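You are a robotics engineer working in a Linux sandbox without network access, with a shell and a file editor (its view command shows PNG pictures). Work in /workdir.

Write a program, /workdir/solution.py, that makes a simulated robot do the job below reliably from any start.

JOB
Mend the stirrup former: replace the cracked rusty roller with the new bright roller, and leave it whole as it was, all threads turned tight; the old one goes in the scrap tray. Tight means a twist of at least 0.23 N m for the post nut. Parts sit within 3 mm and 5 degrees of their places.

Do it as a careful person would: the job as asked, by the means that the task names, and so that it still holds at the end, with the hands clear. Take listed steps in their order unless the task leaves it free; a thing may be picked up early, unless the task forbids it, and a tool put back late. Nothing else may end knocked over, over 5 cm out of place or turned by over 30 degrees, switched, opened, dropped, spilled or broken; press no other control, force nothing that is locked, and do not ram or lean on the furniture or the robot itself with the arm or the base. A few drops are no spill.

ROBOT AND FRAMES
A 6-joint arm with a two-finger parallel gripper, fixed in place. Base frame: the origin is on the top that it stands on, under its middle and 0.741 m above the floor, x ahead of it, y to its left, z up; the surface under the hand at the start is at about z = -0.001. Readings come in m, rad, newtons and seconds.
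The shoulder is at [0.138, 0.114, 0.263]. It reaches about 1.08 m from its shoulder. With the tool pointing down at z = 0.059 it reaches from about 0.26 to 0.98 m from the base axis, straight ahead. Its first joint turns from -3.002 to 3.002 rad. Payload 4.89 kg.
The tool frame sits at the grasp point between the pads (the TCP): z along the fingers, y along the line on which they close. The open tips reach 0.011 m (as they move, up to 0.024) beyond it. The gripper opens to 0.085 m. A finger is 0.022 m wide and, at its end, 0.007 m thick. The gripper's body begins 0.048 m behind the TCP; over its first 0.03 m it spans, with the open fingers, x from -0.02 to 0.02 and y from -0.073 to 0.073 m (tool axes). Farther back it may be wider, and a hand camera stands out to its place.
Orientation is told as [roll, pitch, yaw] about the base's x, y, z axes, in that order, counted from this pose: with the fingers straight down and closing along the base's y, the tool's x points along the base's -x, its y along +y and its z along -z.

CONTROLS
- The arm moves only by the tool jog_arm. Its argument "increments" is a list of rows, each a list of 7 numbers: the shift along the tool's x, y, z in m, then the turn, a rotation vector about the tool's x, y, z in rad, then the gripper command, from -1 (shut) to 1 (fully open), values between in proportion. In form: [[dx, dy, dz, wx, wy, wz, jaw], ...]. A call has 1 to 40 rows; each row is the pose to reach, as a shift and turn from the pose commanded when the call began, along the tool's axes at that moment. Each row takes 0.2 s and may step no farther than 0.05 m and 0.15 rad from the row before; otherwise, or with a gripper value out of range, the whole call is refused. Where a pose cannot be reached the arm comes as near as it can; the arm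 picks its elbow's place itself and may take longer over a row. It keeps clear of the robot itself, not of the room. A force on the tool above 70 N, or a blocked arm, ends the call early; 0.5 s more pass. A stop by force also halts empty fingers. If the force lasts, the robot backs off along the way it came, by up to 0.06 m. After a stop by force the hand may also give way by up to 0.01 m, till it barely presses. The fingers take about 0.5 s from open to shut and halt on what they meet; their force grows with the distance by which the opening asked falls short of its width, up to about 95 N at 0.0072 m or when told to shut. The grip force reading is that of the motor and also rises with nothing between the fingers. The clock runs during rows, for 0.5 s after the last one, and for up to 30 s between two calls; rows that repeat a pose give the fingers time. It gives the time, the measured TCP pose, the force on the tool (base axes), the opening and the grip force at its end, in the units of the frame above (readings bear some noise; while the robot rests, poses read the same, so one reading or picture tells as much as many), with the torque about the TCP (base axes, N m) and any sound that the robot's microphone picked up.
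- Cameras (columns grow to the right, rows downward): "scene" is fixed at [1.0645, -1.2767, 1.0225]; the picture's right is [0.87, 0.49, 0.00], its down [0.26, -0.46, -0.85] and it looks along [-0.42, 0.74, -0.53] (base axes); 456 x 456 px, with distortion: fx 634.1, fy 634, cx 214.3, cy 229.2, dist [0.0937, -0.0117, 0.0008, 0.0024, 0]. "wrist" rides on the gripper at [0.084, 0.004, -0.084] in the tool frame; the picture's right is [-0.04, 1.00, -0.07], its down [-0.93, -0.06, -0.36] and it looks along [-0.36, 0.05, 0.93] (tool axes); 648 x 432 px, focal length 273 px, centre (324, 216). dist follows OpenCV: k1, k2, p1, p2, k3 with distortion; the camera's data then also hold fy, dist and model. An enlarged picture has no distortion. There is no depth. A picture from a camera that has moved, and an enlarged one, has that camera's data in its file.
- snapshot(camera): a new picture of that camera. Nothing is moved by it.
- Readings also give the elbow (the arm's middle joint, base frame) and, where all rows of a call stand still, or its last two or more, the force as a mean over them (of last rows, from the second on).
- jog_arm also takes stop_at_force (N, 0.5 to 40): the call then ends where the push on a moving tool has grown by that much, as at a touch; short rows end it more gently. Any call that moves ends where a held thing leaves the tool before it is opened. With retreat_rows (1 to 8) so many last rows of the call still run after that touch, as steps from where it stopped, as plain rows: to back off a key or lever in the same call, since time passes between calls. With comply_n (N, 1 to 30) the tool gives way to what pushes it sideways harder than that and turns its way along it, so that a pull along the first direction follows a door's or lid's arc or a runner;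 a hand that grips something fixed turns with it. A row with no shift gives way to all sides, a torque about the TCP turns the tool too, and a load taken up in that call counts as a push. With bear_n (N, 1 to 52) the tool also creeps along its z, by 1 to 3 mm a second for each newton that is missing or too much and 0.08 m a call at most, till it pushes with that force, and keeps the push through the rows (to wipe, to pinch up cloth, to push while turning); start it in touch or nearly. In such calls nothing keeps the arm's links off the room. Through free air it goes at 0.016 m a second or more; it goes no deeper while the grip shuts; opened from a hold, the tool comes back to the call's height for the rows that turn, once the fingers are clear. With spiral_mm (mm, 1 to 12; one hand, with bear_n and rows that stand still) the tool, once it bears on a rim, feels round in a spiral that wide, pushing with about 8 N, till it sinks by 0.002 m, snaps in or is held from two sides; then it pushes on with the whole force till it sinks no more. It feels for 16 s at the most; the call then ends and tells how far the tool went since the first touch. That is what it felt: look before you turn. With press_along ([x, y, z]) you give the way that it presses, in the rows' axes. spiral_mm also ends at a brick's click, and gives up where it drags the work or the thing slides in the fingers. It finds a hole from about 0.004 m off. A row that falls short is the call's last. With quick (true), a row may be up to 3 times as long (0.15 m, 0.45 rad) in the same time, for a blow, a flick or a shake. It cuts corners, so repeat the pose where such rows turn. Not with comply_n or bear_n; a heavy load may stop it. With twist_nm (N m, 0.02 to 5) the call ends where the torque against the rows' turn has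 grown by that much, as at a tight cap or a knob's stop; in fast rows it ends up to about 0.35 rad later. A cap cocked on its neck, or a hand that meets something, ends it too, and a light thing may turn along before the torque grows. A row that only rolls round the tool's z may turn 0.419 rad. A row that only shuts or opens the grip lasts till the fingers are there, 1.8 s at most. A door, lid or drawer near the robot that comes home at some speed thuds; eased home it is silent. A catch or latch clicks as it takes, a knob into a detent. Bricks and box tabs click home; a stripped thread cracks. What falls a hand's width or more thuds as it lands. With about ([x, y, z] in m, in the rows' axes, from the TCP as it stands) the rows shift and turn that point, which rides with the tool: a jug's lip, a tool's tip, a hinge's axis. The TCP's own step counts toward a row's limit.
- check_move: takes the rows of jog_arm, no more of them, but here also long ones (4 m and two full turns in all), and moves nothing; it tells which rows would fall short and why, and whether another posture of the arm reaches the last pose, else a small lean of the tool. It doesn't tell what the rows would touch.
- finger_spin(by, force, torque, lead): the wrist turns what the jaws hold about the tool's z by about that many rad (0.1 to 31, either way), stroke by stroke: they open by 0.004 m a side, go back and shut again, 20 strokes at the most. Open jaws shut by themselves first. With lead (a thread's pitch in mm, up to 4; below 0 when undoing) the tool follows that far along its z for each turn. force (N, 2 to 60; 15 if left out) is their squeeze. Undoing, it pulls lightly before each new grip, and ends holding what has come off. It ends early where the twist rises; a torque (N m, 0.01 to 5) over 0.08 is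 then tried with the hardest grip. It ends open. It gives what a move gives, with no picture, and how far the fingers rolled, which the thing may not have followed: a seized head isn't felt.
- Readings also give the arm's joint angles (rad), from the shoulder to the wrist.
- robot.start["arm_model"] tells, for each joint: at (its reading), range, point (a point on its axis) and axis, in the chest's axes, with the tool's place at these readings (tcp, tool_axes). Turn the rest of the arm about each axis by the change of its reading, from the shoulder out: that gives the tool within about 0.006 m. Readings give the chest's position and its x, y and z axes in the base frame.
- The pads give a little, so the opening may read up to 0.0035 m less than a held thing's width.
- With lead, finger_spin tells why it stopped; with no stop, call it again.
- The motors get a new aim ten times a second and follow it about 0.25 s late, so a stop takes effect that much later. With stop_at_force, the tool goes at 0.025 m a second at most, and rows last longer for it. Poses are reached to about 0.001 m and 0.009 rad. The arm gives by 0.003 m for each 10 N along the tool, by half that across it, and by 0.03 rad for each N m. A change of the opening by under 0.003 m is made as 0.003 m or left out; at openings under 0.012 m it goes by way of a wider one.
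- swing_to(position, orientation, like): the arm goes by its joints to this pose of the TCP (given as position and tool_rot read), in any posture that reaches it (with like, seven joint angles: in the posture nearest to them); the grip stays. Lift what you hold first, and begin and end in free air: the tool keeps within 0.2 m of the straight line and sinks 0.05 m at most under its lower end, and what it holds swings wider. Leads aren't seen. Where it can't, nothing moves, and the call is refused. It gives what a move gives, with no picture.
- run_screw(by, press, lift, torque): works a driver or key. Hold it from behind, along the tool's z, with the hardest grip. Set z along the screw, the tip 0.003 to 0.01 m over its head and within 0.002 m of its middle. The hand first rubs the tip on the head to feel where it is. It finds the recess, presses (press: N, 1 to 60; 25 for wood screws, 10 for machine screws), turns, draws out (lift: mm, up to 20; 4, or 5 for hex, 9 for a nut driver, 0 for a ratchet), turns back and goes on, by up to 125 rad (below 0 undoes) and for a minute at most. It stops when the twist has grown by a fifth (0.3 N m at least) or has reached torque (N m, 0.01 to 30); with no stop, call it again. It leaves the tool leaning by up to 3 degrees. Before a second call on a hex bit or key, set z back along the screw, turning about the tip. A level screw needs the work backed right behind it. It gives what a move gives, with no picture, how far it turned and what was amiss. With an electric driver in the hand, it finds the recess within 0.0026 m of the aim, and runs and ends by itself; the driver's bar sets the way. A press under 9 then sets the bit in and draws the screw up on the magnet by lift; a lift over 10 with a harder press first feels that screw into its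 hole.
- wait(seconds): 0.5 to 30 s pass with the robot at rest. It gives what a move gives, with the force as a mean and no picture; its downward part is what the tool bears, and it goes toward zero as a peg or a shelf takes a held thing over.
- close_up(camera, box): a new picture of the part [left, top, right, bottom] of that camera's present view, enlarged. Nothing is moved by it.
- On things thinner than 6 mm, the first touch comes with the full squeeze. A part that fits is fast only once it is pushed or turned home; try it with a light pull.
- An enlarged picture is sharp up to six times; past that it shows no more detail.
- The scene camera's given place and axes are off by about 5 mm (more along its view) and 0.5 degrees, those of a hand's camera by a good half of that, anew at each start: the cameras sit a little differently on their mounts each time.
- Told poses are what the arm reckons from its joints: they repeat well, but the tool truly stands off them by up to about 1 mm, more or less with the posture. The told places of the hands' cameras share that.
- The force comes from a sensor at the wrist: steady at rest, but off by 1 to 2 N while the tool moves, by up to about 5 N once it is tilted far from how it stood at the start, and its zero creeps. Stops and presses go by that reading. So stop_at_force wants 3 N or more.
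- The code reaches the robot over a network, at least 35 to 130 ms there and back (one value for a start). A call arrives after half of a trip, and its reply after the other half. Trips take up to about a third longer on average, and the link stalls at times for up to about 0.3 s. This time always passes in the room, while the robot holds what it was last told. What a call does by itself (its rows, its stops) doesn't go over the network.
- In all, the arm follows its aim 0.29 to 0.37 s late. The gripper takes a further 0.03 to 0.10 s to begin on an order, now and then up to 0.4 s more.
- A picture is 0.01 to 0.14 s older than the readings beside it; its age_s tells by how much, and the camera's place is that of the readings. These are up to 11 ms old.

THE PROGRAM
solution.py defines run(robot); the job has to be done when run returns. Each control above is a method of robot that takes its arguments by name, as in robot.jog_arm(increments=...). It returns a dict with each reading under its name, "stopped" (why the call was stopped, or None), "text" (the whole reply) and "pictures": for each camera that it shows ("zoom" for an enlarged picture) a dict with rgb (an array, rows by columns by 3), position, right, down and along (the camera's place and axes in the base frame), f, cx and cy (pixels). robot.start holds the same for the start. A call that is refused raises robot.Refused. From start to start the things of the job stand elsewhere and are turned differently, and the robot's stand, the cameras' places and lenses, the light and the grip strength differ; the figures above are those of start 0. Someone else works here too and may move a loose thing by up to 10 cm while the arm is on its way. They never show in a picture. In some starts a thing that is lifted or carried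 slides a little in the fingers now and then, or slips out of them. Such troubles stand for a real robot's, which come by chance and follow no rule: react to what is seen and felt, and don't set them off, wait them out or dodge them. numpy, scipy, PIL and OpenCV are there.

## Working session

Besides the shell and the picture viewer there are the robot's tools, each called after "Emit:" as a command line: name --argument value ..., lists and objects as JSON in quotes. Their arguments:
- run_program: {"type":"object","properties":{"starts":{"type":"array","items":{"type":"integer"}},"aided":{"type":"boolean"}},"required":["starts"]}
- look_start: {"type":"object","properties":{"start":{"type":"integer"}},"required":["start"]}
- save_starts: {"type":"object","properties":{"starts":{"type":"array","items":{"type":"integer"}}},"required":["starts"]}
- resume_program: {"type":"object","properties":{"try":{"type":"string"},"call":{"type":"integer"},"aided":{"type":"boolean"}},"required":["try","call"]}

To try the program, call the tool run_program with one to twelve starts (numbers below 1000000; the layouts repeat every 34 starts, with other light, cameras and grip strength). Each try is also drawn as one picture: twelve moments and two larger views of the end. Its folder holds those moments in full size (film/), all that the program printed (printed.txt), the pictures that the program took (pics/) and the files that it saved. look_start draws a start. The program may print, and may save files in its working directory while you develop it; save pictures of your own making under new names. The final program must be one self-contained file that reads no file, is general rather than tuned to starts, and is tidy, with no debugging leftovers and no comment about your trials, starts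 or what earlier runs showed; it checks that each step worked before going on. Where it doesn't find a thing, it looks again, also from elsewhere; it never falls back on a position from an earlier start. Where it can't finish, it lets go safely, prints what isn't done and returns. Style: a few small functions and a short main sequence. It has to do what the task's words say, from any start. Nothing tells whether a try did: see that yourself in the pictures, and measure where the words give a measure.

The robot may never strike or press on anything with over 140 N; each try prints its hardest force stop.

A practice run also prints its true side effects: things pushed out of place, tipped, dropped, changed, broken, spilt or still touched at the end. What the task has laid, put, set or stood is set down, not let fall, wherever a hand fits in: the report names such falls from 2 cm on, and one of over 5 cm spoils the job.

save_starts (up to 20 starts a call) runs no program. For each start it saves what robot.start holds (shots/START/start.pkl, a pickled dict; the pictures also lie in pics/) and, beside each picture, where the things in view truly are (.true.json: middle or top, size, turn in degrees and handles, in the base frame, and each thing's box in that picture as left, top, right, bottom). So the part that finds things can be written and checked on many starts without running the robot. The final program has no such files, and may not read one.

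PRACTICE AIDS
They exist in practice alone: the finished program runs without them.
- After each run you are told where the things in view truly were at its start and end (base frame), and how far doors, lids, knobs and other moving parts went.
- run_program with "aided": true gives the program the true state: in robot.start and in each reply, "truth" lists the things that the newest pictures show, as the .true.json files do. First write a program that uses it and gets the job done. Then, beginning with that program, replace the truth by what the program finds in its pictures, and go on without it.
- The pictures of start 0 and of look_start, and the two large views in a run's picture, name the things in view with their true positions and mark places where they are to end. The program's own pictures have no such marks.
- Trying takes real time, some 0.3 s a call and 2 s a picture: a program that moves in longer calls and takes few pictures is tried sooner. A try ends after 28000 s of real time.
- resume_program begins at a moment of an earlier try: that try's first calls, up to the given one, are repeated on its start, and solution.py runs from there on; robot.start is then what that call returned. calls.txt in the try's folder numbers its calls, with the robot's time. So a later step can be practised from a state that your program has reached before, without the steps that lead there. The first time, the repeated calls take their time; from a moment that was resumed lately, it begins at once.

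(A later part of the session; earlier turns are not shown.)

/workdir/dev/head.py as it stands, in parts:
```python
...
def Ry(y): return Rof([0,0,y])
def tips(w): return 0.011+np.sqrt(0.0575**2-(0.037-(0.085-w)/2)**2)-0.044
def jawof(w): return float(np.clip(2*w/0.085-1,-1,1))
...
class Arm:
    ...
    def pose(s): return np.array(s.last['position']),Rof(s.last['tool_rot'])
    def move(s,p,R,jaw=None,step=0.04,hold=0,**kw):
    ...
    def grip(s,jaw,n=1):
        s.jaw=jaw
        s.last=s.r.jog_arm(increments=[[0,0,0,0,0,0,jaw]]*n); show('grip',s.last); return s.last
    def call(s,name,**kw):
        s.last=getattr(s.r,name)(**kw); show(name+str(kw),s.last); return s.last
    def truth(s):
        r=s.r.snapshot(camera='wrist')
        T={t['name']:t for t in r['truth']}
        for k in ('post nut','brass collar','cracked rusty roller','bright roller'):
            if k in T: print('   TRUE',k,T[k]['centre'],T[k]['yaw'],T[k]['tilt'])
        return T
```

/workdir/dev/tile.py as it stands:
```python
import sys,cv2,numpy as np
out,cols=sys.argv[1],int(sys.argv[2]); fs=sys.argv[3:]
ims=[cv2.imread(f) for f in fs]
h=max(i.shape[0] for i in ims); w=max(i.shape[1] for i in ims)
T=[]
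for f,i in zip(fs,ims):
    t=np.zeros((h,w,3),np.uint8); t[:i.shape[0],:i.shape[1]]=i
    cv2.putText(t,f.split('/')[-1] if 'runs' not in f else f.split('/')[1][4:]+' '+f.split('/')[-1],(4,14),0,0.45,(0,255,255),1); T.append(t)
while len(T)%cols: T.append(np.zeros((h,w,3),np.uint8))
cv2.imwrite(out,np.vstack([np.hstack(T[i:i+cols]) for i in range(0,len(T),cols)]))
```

Emit:
run_program --starts '[0]' --aided true

```text
start 0: the program ran to its end; ended at 134 s after 26 calls; force stops 0; side effects: none; picture: runs/004_start0/film.png
truly, at the start (base frame, m): bright roller middle [0.32, -0.12, 0.015], turned -118.0 degrees; brass collar middle [0.345, 0.083, 0.059], turned -40.0 degrees; post nut middle [0.345, 0.083, 0.069], turned -40.0 degrees; cracked rusty roller middle [0.345, 0.083, 0.036], turned -40.0 degrees; mend tray top [0.542, -0.163, 0.003], turned -45.0 degrees; scrap tray middle [0.542, -0.163, 0.016], turned -45.0 degrees; combination spanner middle [0.622, -0.035, 0.018], turned -49.0 degrees; leaflet middle [0.678, 0.123, 0.132], turned -42.0 degrees
truly, at the end (base frame, m): bright roller middle [0.32, -0.12, 0.015], turned -118.0 degrees; brass collar middle [0.345, 0.083, 0.059], turned -40.0 degrees; post nut middle [0.345, 0.083, 0.074], turned 114.0 degrees; cracked rusty roller middle [0.345, 0.083, 0.036], turned -40.0 degrees; mend tray top [0.542, -0.163, 0.003], turned -45.0 degrees; stirrup former lever middle [0.29, 0.158, 0.018], turned to 0.0 degrees (shut 0.0, open 100.0); combination spanner middle [0.622, -0.035, 0.018], turned -49.0 degrees; scrap tray middle [0.542, -0.163, 0.016], turned -45.0 degrees; leaflet middle [0.678, 0.123, 0.132], turned -42.0 degrees
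truly, parts that move: stirrup former lever turns from 0 (shut) to 100 (open) degrees: 0 at the start, 0 to 0 on the way, 0 at the end
.4205, -0.1996, 0.0226] r [0.002, 0.0, 0.0] F [-0.4, 0.1, 0.2] T [0.0, -0.04, 0.03] w 0.0 g 74.6 stopped in row 9: the force on the tool changed by as much as was asked; the commanded pose now lies on the row's line, as far along as the tool got
     | stopped in row 9: the force on the tool changed by as much as was asked; the commanded pose now lies on the row's line, as far along as the tool got
wait{'seconds': 0.5} t 25.5 p [0.4205, -0.1996, 0.0226] r [0.0, 0.0, 0.0] F [-0.4, 0.2, 0.1] T [-0.03, -0.06, 0.03] w 0.0 g 74.7 None
     | mean force: [-0.44, 0.03, 0.34]
tips model 0.024236352085016746
move [ 0.42 -0.2   0.15] t 27.1 p [0.4197, -0.1996, 0.1502] r [0.0, 0.0, 0.0] F [0.0, -0.6, -0.1] T [0.08, 0.0, 0.01] w 0.0319 g 0.2 None
move [0.345 0.083 0.149] t 29.3 p [0.3443, 0.083, 0.1486] r [0.002, -0.002, -0.172] F [-0.1, -0.7, 0.6] T [0.11, -0.03, 0.0] w 0.0319 g 0.1 None
move [0.345  0.083  0.1024] t 30.4 p [0.3457, 0.0827, 0.1024] r [0.0, 0.0, -0.182] F [-0.5, 0.0, 0.2] T [0.0, -0.08, 0.02] w 0.0319 g 0.1 None
move [0.345  0.083  0.1024] t 31.2 p [0.3457, 0.0827, 0.1023] r [0.002, 0.0, -0.173] F [-0.5, -0.3, 0.7] T [0.05, -0.08, 0.02] w 0.0319 g 0.0 None
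move [0.345  0.083  0.0904] t 32.5 p [0.3447, 0.0828, 0.0904] r [0.002, 0.0, -0.173] F [-0.3, -0.2, 0.3] T [0.03, -0.03, 0.03] w 0.0319 g 0.1 None
   TRUE post nut [0.345, 0.083, 0.069] -40.0 0
   TRUE brass collar [0.345, 0.083, 0.059] -40.0 0
   TRUE cracked rusty roller [0.345, 0.083, 0.036] -40.0 0
   TRUE bright roller [0.32, -0.12, 0.015] -118.0 0
finger_spin{'by': -6, 'force': 30, 'torque': 1.0, 'lead': -1.5} t 69.0 p [0.3454, 0.0831, 0.0923] r [-0.005, 0.012, -0.456] F [-0.6, 0.3, -0.1] T [-0.04, -0.08, 0.0] w 0.0255 g 0.2 None
     | mean force: [-0.3, 0.38, -0.12]
     | fingers rolled: -6.004
     | strokes: 4
   TRUE post nut [0.345, 0.083, 0.07] -56.0 0
   TRUE brass collar [0.345, 0.083, 0.059] -40.0 0
   TRUE cracked rusty roller [0.345, 0.083, 0.036] -40.0 0
   TRUE bright roller [0.32, -0.12, 0.015] -118.0 0
finger_spin{'by': -31, 'force': 20, 'torque': 1.0, 'lead': -1.5} t 133.7 p [0.3448, 0.0832, 0.0953] r [0.005, 0.003, 2.51] F [-0.6, -0.5, 0.5] T [0.09, -0.09, 0.01] w 0.0255 g 0.1 None
     | mean force: [-0.54, -0.43, 0.42]
     | fingers rolled: -15.533
     | strokes: 6
   TRUE post nut [0.345, 0.083, 0.074] 114.0 0
   TRUE brass collar [0.345, 0.083, 0.059] -40.0 0
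   TRUE cracked rusty roller [0.345, 0.083, 0.036] -40.0 0
   TRUE bright roller [0.32, -0.12, 0.015] -118.0 0
```

```bash
cd /workdir; cat $(ls -d runs/* | tail -1)/printed.txt
```

```text
move [ 0.42 -0.2   0.06] t 2.5 p [0.4197, -0.2, 0.0601] r [0.0, 0.0, 0.0] F [-0.2, -0.2, 0.2] T [0.03, -0.03, 0.02] w 0.0853 g 0.0 None
move [ 0.42 -0.2   0.06] t 3.3 p [0.4198, -0.1998, 0.0603] r [0.0, 0.0, 0.0] F [-0.1, 0.0, 0.3] T [0.01, -0.01, 0.02] w 0.0853 g 0.1 None
move [ 0.42 -0.2   0.06] t 4.1 p [0.4203, -0.2008, 0.0594] r [0.0, 0.0, 0.0] F [-0.3, -0.1, -0.1] T [0.02, -0.04, 0.01] w 0.0853 g 0.0 None
move [ 0.42 -0.2   0.06] t 5.0 p [0.4198, -0.2, 0.0606] r [0.0, 0.0, 0.0] F [-0.1, 0.4, 0.1] T [-0.05, -0.01, 0.01] w 0.0853 g 0.1 None
move [ 0.42  -0.2    0.035] t 6.4 p [0.4206, -0.1993, 0.0344] r [0.0, 0.0, 0.0] F [-0.1, -0.1, 0.5] T [0.01, -0.01, 0.02] w 0.0853 g 0.1 None
     | mean force: [0.1, -0.4, 0.09]
move [ 0.42 -0.2   0.  ] t 10.1 p [0.4199, -0.1999, 0.0097] r [0.0, 0.0, 0.0] F [-0.9, -0.6, 0.2] T [0.09, -0.13, 0.02] w 0.0853 g 0.0 stopped in row 16: the force on the tool changed by as much as was asked; the commanded pose now lies on the row's line, as far along as the tool got
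     | stopped in row 16: the force on the tool changed by as much as was asked; the commanded pose now lies on the row's line, as far along as the tool got
wait{'seconds': 0.5} t 11.1 p [0.4199, -0.1999, 0.0097] r [0.0, 0.0, 0.0] F [-0.6, -0.4, 0.5] T [0.09, -0.09, 0.02] w 0.0853 g 0.1 None
     | mean force: [-0.6, -0.54, 0.55]
tips model 0.010887669111038473
move [ 0.42  -0.2    0.035] t 12.6 p [0.4198, -0.1997, 0.0347] r [0.0, 0.0, 0.0] F [0.1, 0.0, -0.5] T [0.01, 0.01, -0.01] w 0.0461 g 0.1 None
     | mean force: [-0.39, 0.23, -0.3]
move [ 0.42 -0.2   0.  ] t 15.0 p [0.4198, -0.1999, 0.0205] r [0.0, 0.0, 0.0] F [0.4, -0.3, 1.2] T [0.04, 0.02, 0.02] w 0.0461 g 0.0 stopped in row 10: the force on the tool changed by as much as was asked; the commanded pose now lies on the row's line, as far along as the tool got
     | stopped in row 10: the force on the tool changed by as much as was asked; the commanded pose now lies on the row's line, as far along as the tool got
wait{'seconds': 0.5} t 16.0 p [0.4198, -0.1999, 0.0205] r [0.0, 0.0, 0.0] F [0.3, -0.2, 1.0] T [0.03, 0.03, 0.03] w 0.0461 g 0.1 None
     | mean force: [0.26, -0.14, 0.86]
tips model 0.021756255350416365
move [ 0.42  -0.2    0.035] t 17.5 p [0.4198, -0.2002, 0.0349] r [0.0, 0.002, 0.0] F [-0.1, -0.4, 0.6] T [0.06, -0.03, -0.01] w 0.02 g 0.0 None
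     | mean force: [-0.31, -0.42, 0.25]
move [ 0.42 -0.2   0.  ] t 19.7 p [0.4199, -0.2006, 0.0228] r [0.0, 0.0, 0.0] F [-0.3, -0.3, 1.1] T [0.08, -0.05, 0.02] w 0.02 g 0.0 stopped in row 8: the force on the tool changed by as much as was asked; the commanded pose now lies on the row's line, as far along as the tool got
     | stopped in row 8: the force on the tool changed by as much as was asked; the commanded pose now lies on the row's line, as far along as the tool got
wait{'seconds': 0.5} t 20.7 p [0.4199, -0.2006, 0.0228] r [0.0, 0.0, 0.0] F [-0.2, -0.1, 0.9] T [0.03, -0.06, 0.02] w 0.02 g 0.0 None
     | mean force: [-0.31, -0.22, 0.94]
tips model 0.024323642591866063
move [ 0.42  -0.2    0.035] t 22.2 p [0.4196, -0.1999, 0.0348] r [0.0, 0.0, 0.0] F [-0.2, -0.2, -0.4] T [0.03, -0.03, -0.02] w 0.0 g 74.0 None
     | mean force: [-0.43, -0.12, -0.18]
move [ 0.42 -0.2   0.  ] t 24.4 p [0.4205, -0.1996, 0.0226] r [0.002, 0.0, 0.0] F [-0.4, 0.1, 0.2] T [0.0, -0.04, 0.03] w 0.0 g 74.6 stopped in row 9: the force on the tool changed by as much as was asked; the commanded pose now lies on the row's line, as far along as the tool got
     | stopped in row 9: the force on the tool changed by as much as was asked; the commanded pose now lies on the row's line, as far along as the tool got
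wait{'seconds': 0.5} t 25.5 p [0.4205, -0.1996, 0.0226] r [0.0, 0.0, 0.0] F [-0.4, 0.2, 0.1] T [-0.03, -0.06, 0.03] w 0.0 g 74.7 None
     | mean force: [-0.44, 0.03, 0.34]
tips model 0.024236352085016746
move [ 0.42 -0.2   0.15] t 27.1 p [0.4197, -0.1996, 0.1502] r [0.0, 0.0, 0.0] F [0.0, -0.6, -0.1] T [0.08, 0.0, 0.01] w 0.0319 g 0.2 None
move [0.345 0.083 0.149] t 29.3 p [0.3443, 0.083, 0.1486] r [0.002, -0.002, -0.172] F [-0.1, -0.7, 0.6] T [0.11, -0.03, 0.0] w 0.0319 g 0.1 None
move [0.345  0.083  0.1024] t 30.4 p [0.3457, 0.0827, 0.1024] r [0.0, 0.0, -0.182] F [-0.5, 0.0, 0.2] T [0.0, -0.08, 0.02] w 0.0319 g 0.1 None
move [0.345  0.083  0.1024] t 31.2 p [0.3457, 0.0827, 0.1023] r [0.002, 0.0, -0.173] F [-0.5, -0.3, 0.7] T [0.05, -0.08, 0.02] w 0.0319 g 0.0 None
move [0.345  0.083  0.0904] t 32.5 p [0.3447, 0.0828, 0.0904] r [0.002, 0.0, -0.173] F [-0.3, -0.2, 0.3] T [0.03, -0.03, 0.03] w 0.0319 g 0.1 None
   TRUE post nut [0.345, 0.083, 0.069] -40.0 0
   TRUE brass collar [0.345, 0.083, 0.059] -40.0 0
   TRUE cracked rusty roller [0.345, 0.083, 0.036] -40.0 0
   TRUE bright roller [0.32, -0.12, 0.015] -118.0 0
finger_spin{'by': -6, 'force': 30, 'torque': 1.0, 'lead': -1.5} t 69.0 p [0.3454, 0.0831, 0.0923] r [-0.005, 0.012, -0.456] F [-0.6, 0.3, -0.1] T [-0.04, -0.08, 0.0] w 0.0255 g 0.2 None
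     | mean force: [-0.3, 0.38, -0.12]
     | fingers rolled: -6.004
     | strokes: 4
   TRUE post nut [0.345, 0.083, 0.07] -56.0 0
   TRUE brass collar [0.345, 0.083, 0.059] -40.0 0
   TRUE cracked rusty roller [0.345, 0.083, 0.036] -40.0 0
   TRUE bright roller [0.32, -0.12, 0.015] -118.0 0
finger_spin{'by': -31, 'force': 20, 'torque': 1.0, 'lead': -1.5} t 133.7 p [0.3448, 0.0832, 0.0953] r [0.005, 0.003, 2.51] F [-0.6, -0.5, 0.5] T [0.09, -0.09, 0.01] w 0.0255 g 0.1 None
     | mean force: [-0.54, -0.43, 0.42]
     | fingers rolled: -15.533
     | strokes: 6
   TRUE post nut [0.345, 0.083, 0.074] 114.0 0
   TRUE brass collar [0.345, 0.083, 0.059] -40.0 0
   TRUE cracked rusty roller [0.345, 0.083, 0.036] -40.0 0
   TRUE bright roller [0.32, -0.12, 0.015] -118.0 0
```

```bash
cd /workdir; cat dev/head.py > solution.py; cat >> solution.py <<'E'
def zoom(robot,P,half=0.03):
    w=robot.snapshot(camera='wrist')['pictures']['wrist']
    d=np.array(P)-w['position']; z=d@w['along']; u=w['cx']+w['f']*(d@w['right'])/z; v=w['cy']+w['f']*(d@w['down'])/z
    h=max(36,half*w['f']/z)
    return robot.close_up(camera='wrist',box=[int(u-1.5*h),int(v-h),int(u+1.5*h),int(v+h)])
def run(robot):
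    a=Arm(robot,jawof(0.0255))
    for k in range(3):
        r=a.call('finger_spin',by=-31,force=20,torque=1.0,lead=-1.5)
        a.truth()
        if r['width']<0.02: break
    a.jaw=jawof(0.014)
    p,R=a.pose()
    zoom(robot,p-[0,0,0.02])
    a.move(p+[0,0,0.015],R,step=0.005)
    a.truth()
    zoom(robot,p-[0,0,0.02])
    a.move(p+[0,0,0.05],R)
    a.move(p+[0.0,0,0.05],Ry(0))
    zoom(robot,p-[0,0,0.02])
    zoom(robot,p+[0,0,0.03])
    a.truth()
E
```

```text
(no output)
```

Emit:
resume_program --try "004_start0" --call 26 --aided true

```text
start 0: the program ran to its end; ended at 231 s after 17 calls; force stops 0; side effects: mend nut is still touched; picture: runs/005_start0/film.png
truly, at the start (base frame, m): bright roller middle [0.32, -0.12, 0.015], turned -118.0 degrees; brass collar middle [0.345, 0.083, 0.059], turned -40.0 degrees; post nut middle [0.345, 0.083, 0.069], turned -40.0 degrees; cracked rusty roller middle [0.345, 0.083, 0.036], turned -40.0 degrees; mend tray top [0.542, -0.163, 0.003], turned -45.0 degrees; scrap tray middle [0.542, -0.163, 0.016], turned -45.0 degrees; combination spanner middle [0.622, -0.035, 0.018], turned -49.0 degrees; leaflet middle [0.678, 0.123, 0.132], turned -42.0 degrees
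truly, at the end (base frame, m): bright roller middle [0.32, -0.12, 0.015], turned -118.0 degrees; brass collar middle [0.345, 0.083, 0.059], turned -40.0 degrees; post nut middle [0.345, 0.083, 0.134], turned -30.0 degrees; cracked rusty roller middle [0.345, 0.083, 0.036], turned -40.0 degrees; mend tray top [0.542, -0.163, 0.003], turned -45.0 degrees; stirrup former lever middle [0.29, 0.158, 0.018], turned to 0.0 degrees (shut 0.0, open 100.0); leaflet middle [0.678, 0.123, 0.132], turned -42.0 degrees; combination spanner middle [0.622, -0.035, 0.018], turned -49.0 degrees; scrap tray middle [0.542, -0.163, 0.016], turned -45.0 degrees
truly, parts that move: stirrup former lever turns from 0 (shut) to 100 (open) degrees: 0 at the start, 0 to 0 on the way, 0 at the end
finger_spin{'by': -31, 'force': 20, 'torque': 1.0, 'lead': -1.5} t 207.5 p [0.3448, 0.083, 0.0989] r [0.001, 0.003, 2.503] F [0.1, 0.0, 0.4] T [0.02, 0.01, 0.01] w 0.0255 g 0.1 None
     | mean force: [0.02, 0.06, 0.16]
     | fingers rolled: -15.708
     | strokes: 6
   TRUE post nut [0.345, 0.083, 0.078] -66.0 0
   TRUE brass collar [0.345, 0.083, 0.059] -40.0 0
   TRUE cracked rusty roller [0.345, 0.083, 0.036] -40.0 0
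   TRUE bright roller [0.32, -0.12, 0.015] -118.0 0
finger_spin{'by': -31, 'force': 20, 'torque': 1.0, 'lead': -1.5} t 224.4 p [0.3444, 0.0836, 0.1042] r [0.0, 0.003, 2.504] F [0.2, -0.4, -0.7] T [0.06, 0.03, 0.01] w 0.0168 g 95.1 it has come off its thread and is still held
     | fingers rolled: -3.142
     | strokes: 2
     | stopped: it has come off its thread and is still held
   TRUE post nut [0.345, 0.083, 0.084] 114.0 1
   TRUE brass collar [0.345, 0.083, 0.059] -40.0 0
   TRUE cracked rusty roller [0.345, 0.083, 0.036] -40.0 0
   TRUE bright roller [0.32, -0.12, 0.015] -118.0 0
move [0.3444 0.0836 0.1192] t 225.8 p [0.3444, 0.0839, 0.1188] r [0.0, 0.003, 2.504] F [0.1, -0.3, -0.2] T [0.03, 0.0, 0.0] w 0.0168 g 24.7 None
   TRUE post nut [0.345, 0.083, 0.098] 114.0 1
   TRUE brass collar [0.345, 0.083, 0.059] -40.0 0
   TRUE cracked rusty roller [0.345, 0.083, 0.036] -40.0 0
   TRUE bright roller [0.32, -0.12, 0.015] -118.0 0
move [0.3444 0.0836 0.1542] t 226.8 p [0.3438, 0.084, 0.1544] r [0.0, 0.003, 2.504] F [0.0, -0.1, -0.3] T [0.01, 0.0, 0.0] w 0.0168 g 24.8 None
move [0.3444 0.0836 0.1542] t 231.0 p [0.345, 0.0832, 0.1545] r [-0.005, -0.002, 0.002] F [-0.3, -0.4, -0.2] T [0.07, -0.05, 0.01] w 0.0168 g 24.8 None
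   TRUE post nut [0.345, 0.083, 0.134] -30.0 0
   TRUE brass collar [0.345, 0.083, 0.059] -40.0 0
   TRUE cracked rusty roller [0.345, 0.083, 0.036] -40.0 0
   TRUE bright roller [0.32, -0.12, 0.015] -118.0 0
```

```bash
cd /workdir; D=$(ls -d runs/* | tail -1); echo $D; ls $D/pics | grep png | tr '\n' ' '; tail -5 $D/calls.txt
```

```text
runs/005_start0
034_wrist.png 037_wrist.png 040_wrist.png 041_wrist.png 042_zoom.png 044_wrist.png 045_wrist.png 046_zoom.png 049_wrist.png 050_zoom.png 051_wrist.png 052_zoom.png 053_wrist.png 39 231.0 s snapshot
40 231.1 s close_up
41 231.1 s snapshot
42 231.2 s close_up
43 231.2 s snapshot
```

```bash
cd /workdir; P=runs/005_start0/pics; python3 dev/tile.py dev/t.png 2 $P/042_zoom.png $P/046_zoom.png $P/049_wrist.png $P/050_zoom.png $P/052_zoom.png
```

```text
(no output)
```

View /workdir/dev/t.png

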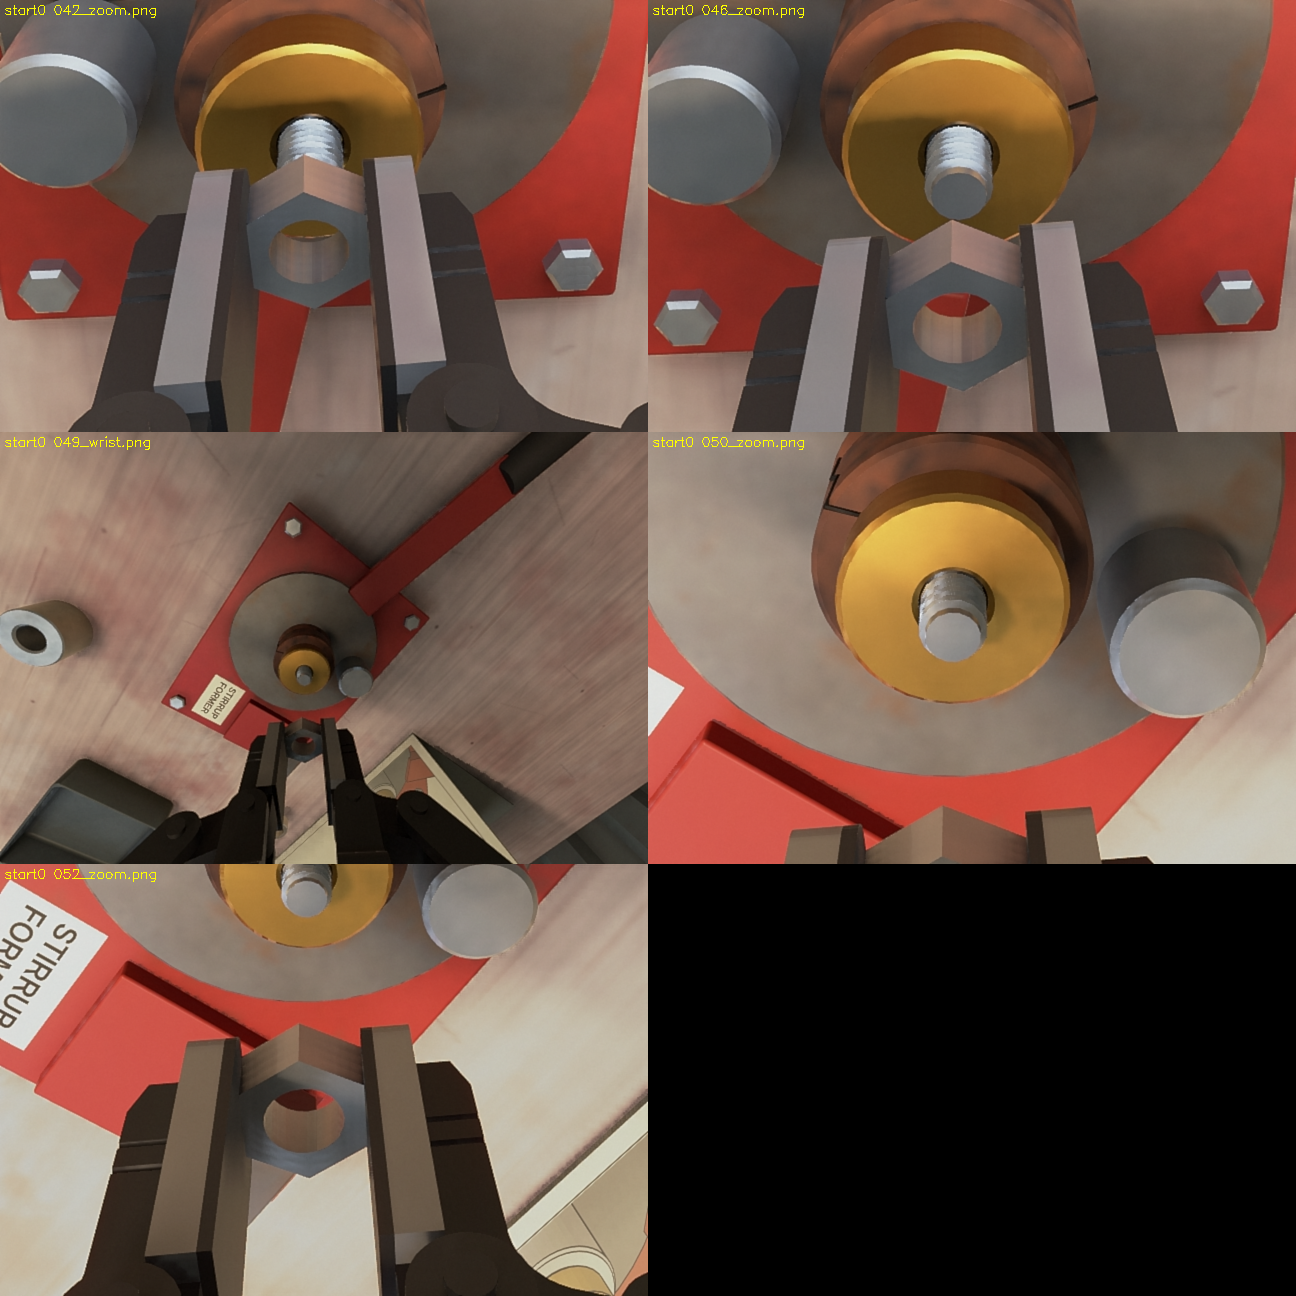

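```bash
cd /workdir; cat >> dev/head.py <<'E'
def zoom(robot,P,half=0.03):
    w=robot.snapshot(camera='wrist')['pictures']['wrist']
    d=np.array(P)-w['position']; z=d@w['along']; u=w['cx']+w['f']*(d@w['right'])/z; v=w['cy']+w['f']*(d@w['down'])/z
    h=max(36,half*w['f']/z)
    return robot.close_up(camera='wrist',box=[int(u-1.5*h),int(v-h),int(u+1.5*h),int(v+h)])
E
cat dev/head.py > solution.py; cat >> solution.py <<'E'
def run(robot):
    a=Arm(robot,jawof(0.012))
    z0=-0.001; c=np.array([0.345,0.083,0]); Z=np.array([0,0,1.])
    yaw=np.radians(-40+90)
    qn=np.array([0.42,-0.22,0]); qc=np.array([0.36,-0.26,0])
    a.move(qn+Z*0.154,Ry(0)); a.move(qn+Z*0.032,Ry(0))
    a.move(qn+Z*0.015,Ry(0),step=0.002,stop_at_force=4)
    a.grip(jawof(0.03)); a.move(qn+Z*0.07,Ry(0)); zoom(robot,qn); a.truth()
    a.move(qn+Z*0.15,Ry(0),jaw=jawof(0.05))
    a.move(c+Z*0.15,Ry(yaw)); p=c+Z*(z0+0.055+tips(0.036))
    a.move(p+Z*0.015,Ry(yaw)); a.move(p,Ry(yaw),step=0.004,stop_at_force=5)
    a.grip(jawof(0.031)); a.truth()
    a.move(p+Z*0.03,Ry(yaw),step=0.004,stop_at_force=15); a.truth()
    zoom(robot,p)
    a.move(c+Z*0.15,Ry(yaw)); a.move(qc+Z*0.15,Ry(yaw)); a.move(qc+Z*0.032,Ry(yaw))
    a.move(qc+Z*0.015,Ry(yaw),step=0.002,stop_at_force=4)
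    a.grip(jawof(0.05)); a.move(qc+Z*0.07,Ry(yaw)); zoom(robot,qc); a.truth()
    a.move(qc+Z*0.15,Ry(yaw),jaw=jawof(0.065))
    a.move(c+Z*0.15,Ry(yaw)); zoom(robot,c+Z*0.05); p=c+Z*(z0+0.033+tips(0.046))
    a.move(p+Z*0.03,Ry(yaw)); a.move(p,Ry(yaw),step=0.004,stop_at_force=5)
    a.grip(jawof(0.040)); a.truth()
    a.move(p+Z*0.07,Ry(yaw),step=0.004,stop_at_force=30); a.truth()
    zoom(robot,p+Z*0.06,0.04)
    t=np.array([0.542,-0.163,0])
    a.move(c+Z*0.15,Ry(yaw)); a.move(t+Z*0.15,Ry(yaw)); a.move(t+Z*0.045,Ry(yaw))
    a.move(t+Z*0.02,Ry(yaw),step=0.002,stop_at_force=4)
    a.grip(jawof(0.06)); a.move(t+Z*0.15,Ry(yaw)); zoom(robot,t,0.08); a.truth()
    a.move(c+Z*0.15,Ry(yaw)); a.move(c+Z*0.10,Ry(yaw)); zoom(robot,c+Z*0.05,0.04)
    a.move(c+Z*0.15,Ry(yaw)); b=np.array([0.32,-0.12,0])
    a.move(b+Z*0.15,Ry(yaw),jaw=jawof(0.07)); a.move(b+Z*0.09,Ry(yaw)); zoom(robot,b+Z*0.03); a.truth()
E
```

```text
(no output)
```

Emit:
resume_program --try "005_start0" --call 43 --aided true

```text
start 0: the program ran to its end; ended at 287 s after 58 calls; force stops 0; side effects: none; picture: runs/006_start0/film.png
truly, at the start (base frame, m): bright roller middle [0.32, -0.12, 0.015], turned -118.0 degrees; brass collar middle [0.345, 0.083, 0.059], turned -40.0 degrees; post nut middle [0.345, 0.083, 0.069], turned -40.0 degrees; cracked rusty roller middle [0.345, 0.083, 0.036], turned -40.0 degrees; mend tray top [0.542, -0.163, 0.003], turned -45.0 degrees; scrap tray middle [0.542, -0.163, 0.016], turned -45.0 degrees; combination spanner middle [0.622, -0.035, 0.018], turned -49.0 degrees; leaflet middle [0.678, 0.123, 0.132], turned -42.0 degrees
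truly, at the end (base frame, m): bright roller middle [0.32, -0.12, 0.015], turned -118.0 degrees; brass collar middle [0.36, -0.261, 0.005], turned -39.0 degrees; post nut middle [0.42, -0.22, 0.003], turned -30.0 degrees; cracked rusty roller middle [0.543, -0.162, 0.019], turned -39.0 degrees; mend tray top [0.542, -0.163, 0.003], turned -45.0 degrees; scrap tray middle [0.542, -0.163, 0.016], turned -45.0 degrees; stirrup former lever middle [0.29, 0.158, 0.018], turned to 0.0 degrees (shut 0.0, open 100.0); combination spanner middle [0.622, -0.035, 0.018], turned -49.0 degrees; leaflet middle [0.678, 0.123, 0.132], turned -42.0 degrees
truly, parts that move: stirrup former lever turns from 0 (shut) to 100 (open) degrees: 0 at the start, 0 to 0 on the way, 0 at the end
   TRUE brass collar [0.36, -0.261, 0.005] -39.0 0
   TRUE cracked rusty roller [0.345, 0.083, 0.107] -40.0 0
   TRUE bright roller [0.32, -0.12, 0.015] -118.0 0
move [0.345 0.083 0.15 ] t 271.5 p [0.3452, 0.083, 0.1502] r [0.005, -0.002, 0.866] F [0.1, -0.8, -3.1] T [0.12, 0.02, 0.0] w 0.0461 g 56.1 None
move [ 0.542 -0.163  0.15 ] t 273.9 p [0.543, -0.1628, 0.1506] r [0.0, 0.004, 0.876] F [0.1, 0.1, -2.6] T [-0.02, 0.02, 0.01] w 0.0461 g 56.2 None
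move [ 0.542 -0.163  0.045] t 275.1 p [0.5425, -0.1626, 0.045] r [-0.002, 0.004, 0.876] F [0.0, -0.7, -2.0] T [0.1, 0.0, 0.03] w 0.0461 g 56.3 None
move [ 0.542 -0.163  0.02 ] t 277.2 p [0.5424, -0.1623, 0.0359] r [-0.002, -0.005, 0.876] F [0.3, 0.2, -2.5] T [-0.01, 0.05, 0.02] w 0.0461 g 56.2 stopped in row 8: the force on the tool changed by as much as was asked; the commanded pose now lies on the row's line, as far along as the tool got
     | stopped in row 8: the force on the tool changed by as much as was asked; the commanded pose now lies on the row's line, as far along as the tool got
grip t 278.2 p [0.5425, -0.1623, 0.036] r [-0.002, -0.005, 0.876] F [0.4, 0.3, 0.4] T [-0.02, 0.06, 0.03] w 0.0603 g 0.6 None
     | mean force: [0.42, 0.18, -0.36]
move [ 0.542 -0.163  0.15 ] t 279.5 p [0.5419, -0.1634, 0.1505] r [-0.003, 0.002, 0.87] F [0.5, -0.3, -0.2] T [0.05, 0.08, 0.0] w 0.0603 g 0.2 None
   TRUE post nut [0.42, -0.22, 0.003] -30.0 0
   TRUE brass collar [0.36, -0.261, 0.005] -39.0 0
   TRUE cracked rusty roller [0.543, -0.162, 0.019] -39.0 0
   TRUE bright roller [0.32, -0.12, 0.015] -118.0 0
move [0.345 0.083 0.15 ] t 282.0 p [0.3449, 0.0831, 0.1504] r [0.0, 0.0, 0.867] F [0.0, -0.5, 0.3] T [0.09, -0.01, 0.02] w 0.0603 g 0.1 None
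move [0.345 0.083 0.1  ] t 283.1 p [0.3449, 0.0833, 0.1004] r [0.002, 0.0, 0.876] F [0.3, -0.1, 0.0] T [0.03, 0.04, 0.02] w 0.0603 g 0.1 None
move [0.345 0.083 0.15 ] t 284.2 p [0.3453, 0.0831, 0.1499] r [0.002, -0.002, 0.876] F [0.3, -0.5, -0.4] T [0.09, 0.03, 0.01] w 0.0603 g 0.0 None
move [ 0.32 -0.12  0.15] t 286.1 p [0.319, -0.1202, 0.1503] r [0.0, -0.002, 0.869] F [0.0, -0.3, 0.1] T [0.03, 0.01, 0.01] w 0.0705 g 0.0 None
move [ 0.32 -0.12  0.09] t 287.1 p [0.3203, -0.1198, 0.0898] r [0.0, 0.002, 0.869] F [0.2, -0.4, 0.4] T [0.04, 0.03, 0.03] w 0.0705 g 0.0 None
   TRUE post nut [0.42, -0.22, 0.003] -30.0 0
   TRUE brass collar [0.36, -0.261, 0.005] -39.0 0
   TRUE cracked rusty roller [0.543, -0.162, 0.019] -39.0 0
   TRUE bright roller [0.32, -0.12, 0.015] -118.0 0
```

```bash
cd /workdir; D=$(ls -d runs/* | tail -1); echo $D; grep -v '^     |' $D/printed.txt | head -42 | cut -c1-175; tail -1 $D/calls.txt; python3 dev/tile.py dev/t.png 3 $D/pics/*zoom.png
```

```text
runs/006_start0
move [ 0.42  -0.22   0.154] t 233.5 p [0.4198, -0.2215, 0.1525] r [0.007, -0.002, -0.006] F [-0.6, -0.2, -0.1] T [0.02, -0.07, 0.01] w 0.0168 g 53.0 None
move [ 0.42  -0.22   0.032] t 234.9 p [0.4196, -0.2189, 0.0321] r [-0.003, 0.005, 0.004] F [-0.3, 0.0, 0.3] T [0.01, -0.05, 0.03] w 0.0168 g 53.0 None
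move [ 0.42  -0.22   0.015] t 236.8 p [0.4199, -0.2198, 0.0237] r [-0.002, 0.007, 0.004] F [-0.1, 0.2, 0.2] T [-0.01, -0.02, 0.02] w 0.0168 g 53.6 stopped in row 7: the force 
grip t 237.8 p [0.4199, -0.2198, 0.0236] r [0.002, -0.002, 0.003] F [-0.2, -0.3, 0.2] T [0.05, -0.03, 0.03] w 0.0299 g 0.1 None
move [ 0.42 -0.22  0.07] t 238.9 p [0.4199, -0.2196, 0.0698] r [-0.003, 0.005, -0.005] F [0.2, 0.1, -0.6] T [-0.02, 0.03, 0.0] w 0.0299 g 0.1 None
   TRUE post nut [0.42, -0.22, 0.003] -30.0 0
   TRUE brass collar [0.345, 0.083, 0.059] -40.0 0
   TRUE cracked rusty roller [0.345, 0.083, 0.036] -40.0 0
   TRUE bright roller [0.32, -0.12, 0.015] -118.0 0
move [ 0.42 -0.22  0.15] t 240.2 p [0.4199, -0.2196, 0.1504] r [0.002, -0.002, 0.005] F [0.4, -0.2, -0.5] T [0.03, 0.06, 0.0] w 0.0499 g 0.1 None
move [0.345 0.083 0.15 ] t 242.6 p [0.3444, 0.0832, 0.1488] r [-0.003, 0.0, 0.875] F [0.0, -0.8, -0.2] T [0.13, -0.02, 0.01] w 0.0499 g 0.0 None
move [0.345  0.083  0.0921] t 243.7 p [0.3452, 0.0826, 0.0922] r [-0.002, -0.002, 0.875] F [0.4, -0.7, 0.8] T [0.09, 0.05, 0.03] w 0.0499 g 0.0 None
move [0.345  0.083  0.0771] t 245.1 p [0.3456, 0.0827, 0.0771] r [0.0, 0.007, 0.866] F [-0.4, 0.0, 0.2] T [-0.01, -0.07, 0.02] w 0.0499 g 0.0 None
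grip t 246.2 p [0.3456, 0.0827, 0.0772] r [0.0, 0.007, 0.866] F [0.4, -0.6, 0.2] T [0.09, 0.03, 0.02] w 0.036 g 46.1 None
   TRUE post nut [0.42, -0.22, 0.003] -30.0 0
   TRUE brass collar [0.346, 0.083, 0.059] -39.0 0
   TRUE cracked rusty roller [0.345, 0.083, 0.036] -40.0 0
   TRUE bright roller [0.32, -0.12, 0.015] -118.0 0
move [0.345  0.083  0.1071] t 248.5 p [0.3449, 0.0829, 0.1074] r [0.005, -0.006, 0.875] F [-0.2, -0.3, -0.8] T [0.05, -0.03, -0.01] w 0.036 g 46.1 None
   TRUE post nut [0.42, -0.22, 0.003] -30.0 0
   TRUE brass collar [0.345, 0.083, 0.089] -39.0 1
   TRUE cracked rusty roller [0.345, 0.083, 0.036] -40.0 0
   TRUE bright roller [0.32, -0.12, 0.015] -118.0 0
move [0.345 0.083 0.15 ] t 249.6 p [0.3441, 0.0831, 0.1494] r [-0.002, -0.001, 0.874] F [0.0, -0.2, -0.7] T [0.05, -0.01, 0.0] w 0.036 g 45.7 None
move [ 0.36 -0.26  0.15] t 252.1 p [0.3596, -0.2606, 0.1512] r [-0.002, 0.0, 0.874] F [0.2, 0.0, -0.8] T [-0.01, 0.03, 0.02] w 0.036 g 45.8 None
move [ 0.36  -0.26   0.032] t 253.3 p [0.3599, -0.2594, 0.0319] r [-0.002, 0.004, 0.866] F [-0.1, -0.3, -0.8] T [0.05, -0.03, 0.03] w 0.036 g 46.1 None
move [ 0.36  -0.26   0.015] t 255.2 p [0.3603, -0.2602, 0.023] r [0.005, 0.0, 0.874] F [0.3, -0.9, 0.0] T [0.12, 0.03, 0.03] w 0.036 g 45.8 stopped in row 7: the force on the 
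grip t 256.3 p [0.3603, -0.2602, 0.023] r [0.005, 0.0, 0.874] F [0.3, -0.7, 0.0] T [0.09, 0.03, 0.02] w 0.0499 g 0.0 None
move [ 0.36 -0.26  0.07] t 257.3 p [0.3595, -0.2592, 0.0698] r [-0.003, 0.003, 0.874] F [0.0, -0.2, -0.7] T [0.04, 0.0, 0.0] w 0.0499 g 0.2 None
   TRUE post nut [0.42, -0.22, 0.003] -30.0 0
   TRUE brass collar [0.36, -0.261, 0.005] -39.0 0
   TRUE cracked rusty roller [0.345, 0.083, 0.036] -40.0 0
   TRUE bright roller [0.32, -0.12, 0.015] -118.0 0
move [ 0.36 -0.26  0.15] t 258.7 p [0.3602, -0.2602, 0.1499] r [0.002, 0.002, 0.866] F [-0.2, -0.4, -0.4] T [0.06, -0.03, 0.0] w 0.0647 g 0.0 None
move [0.345 0.083 0.15 ] t 261.2 p [0.3435, 0.0827, 0.1509] r [-0.003, -0.003, 0.875] F [0.0, -0.4, -0.2] T [0.07, -0.01, 0.02] w 0.0647 g 0.2 None
move [0.345  0.083  0.0838] t 262.3 p [0.3452, 0.0831, 0.0841] r [0.004, -0.002, 0.875] F [0.0, -0.2, 0.4] T [0.04, 0.0, 0.03] w 0.0647 g 0.1 None
move [0.345  0.083  0.0538] t 264.6 p [0.3453, 0.0834, 0.0537] r [-0.005, 0.0, 0.874] F [0.0, -0.4, 0.1] T [0.06, 0.0, 0.03] w 0.0647 g 0.1 None
grip t 266.2 p [0.3451, 0.0834, 0.0533] r [-0.003, 0.0, 0.874] F [-2.0, 0.1, 5.7] T [0.06, 0.1, 0.03] w 0.0461 g 56.2 None
   TRUE post nut [0.42, -0.22, 0.003] -30.0 0
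   TRUE brass collar [0.36, -0.261, 0.005] -39.0 0
   TRUE cracked rusty roller [0.346, 0.084, 0.037] -40.0 0
   TRUE bright roller [0.32, -0.12, 0.015] -118.0 0
101 287.2 s snapshot
```

View /workdir/dev/t.png

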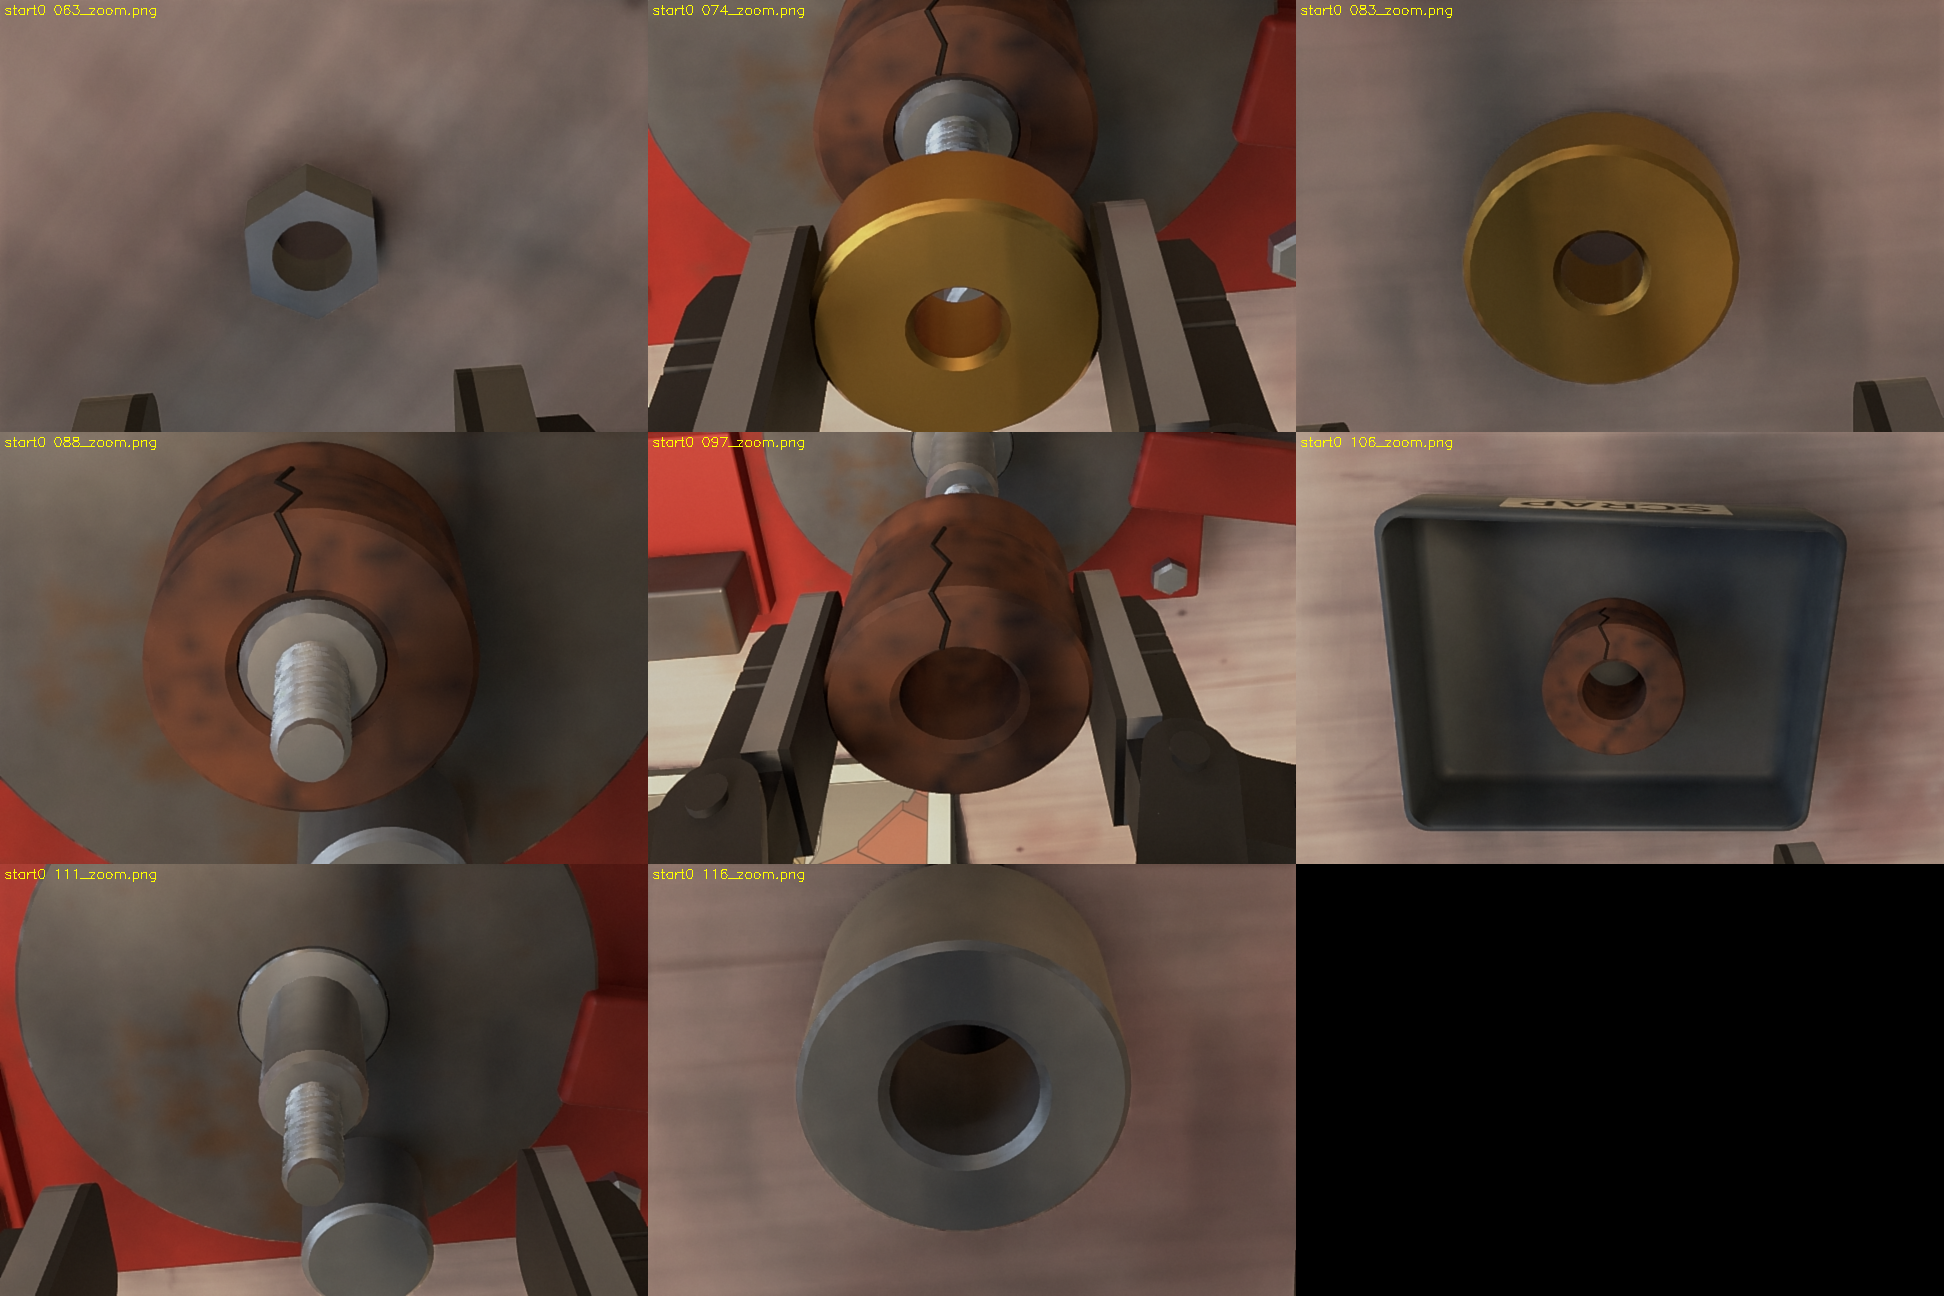

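```bash
cd /workdir; cat dev/head.py > solution.py; cat >> solution.py <<'E'
def run(robot):
    a=Arm(robot,jawof(0.07))
    z0=-0.001; c=np.array([0.345,0.083,0]); Z=np.array([0,0,1.])
    yaw=np.radians(-40+90)
    qn=np.array([0.42,-0.22,0]); qc=np.array([0.36,-0.2605,0]); b=np.array([0.32,-0.12,0])
    a.move(b+Z*(z0+0.012+tips(0.046)),Ry(yaw),step=0.02); a.grip(jawof(0.04))
    a.move(b+Z*0.15,Ry(yaw)); a.move(c+Z*0.15,Ry(yaw)); a.move(c+Z*0.115,Ry(yaw)); a.truth()
    a.move(c+Z*0.045,Ry(yaw),step=0.003,stop_at_force=6); a.truth()
    a.grip(jawof(0.06)); a.move(c+Z*0.15,Ry(yaw)); a.truth()
    a.move(qc+Z*0.15,Ry(yaw),jaw=jawof(0.05)); a.move(qc+Z*(z0+0.002+tips(0.036)),Ry(yaw),step=0.02); a.grip(jawof(0.031))
    a.move(qc+Z*0.15,Ry(yaw)); a.move(c+Z*0.15,Ry(yaw)); a.move(c+Z*0.106,Ry(yaw)); a.truth()
    a.move(c+Z*0.07,Ry(yaw),step=0.002,stop_at_force=6); a.truth()
    a.grip(jawof(0.05)); a.move(c+Z*0.15,Ry(yaw)); a.truth()
    a.move(qn+Z*0.15,Ry(0),jaw=jawof(0.03)); a.move(qn+Z*(z0+0.001+tips(0.017)),Ry(0),step=0.02); a.grip(jawof(0.012))
    a.move(qn+Z*0.15,Ry(0)); a.move(c+Z*0.15,Ry(0)); a.move(c+Z*0.106,Ry(0)); a.truth()
    a.move(c+Z*0.09,Ry(0),step=0.001,stop_at_force=4); a.truth()
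    for k in range(5):
        r=a.call('finger_spin',by=31,force=20,torque=0.4,lead=1.5)
        a.truth()
        if r['stopped']: break
E
```

```text
(no output)
```

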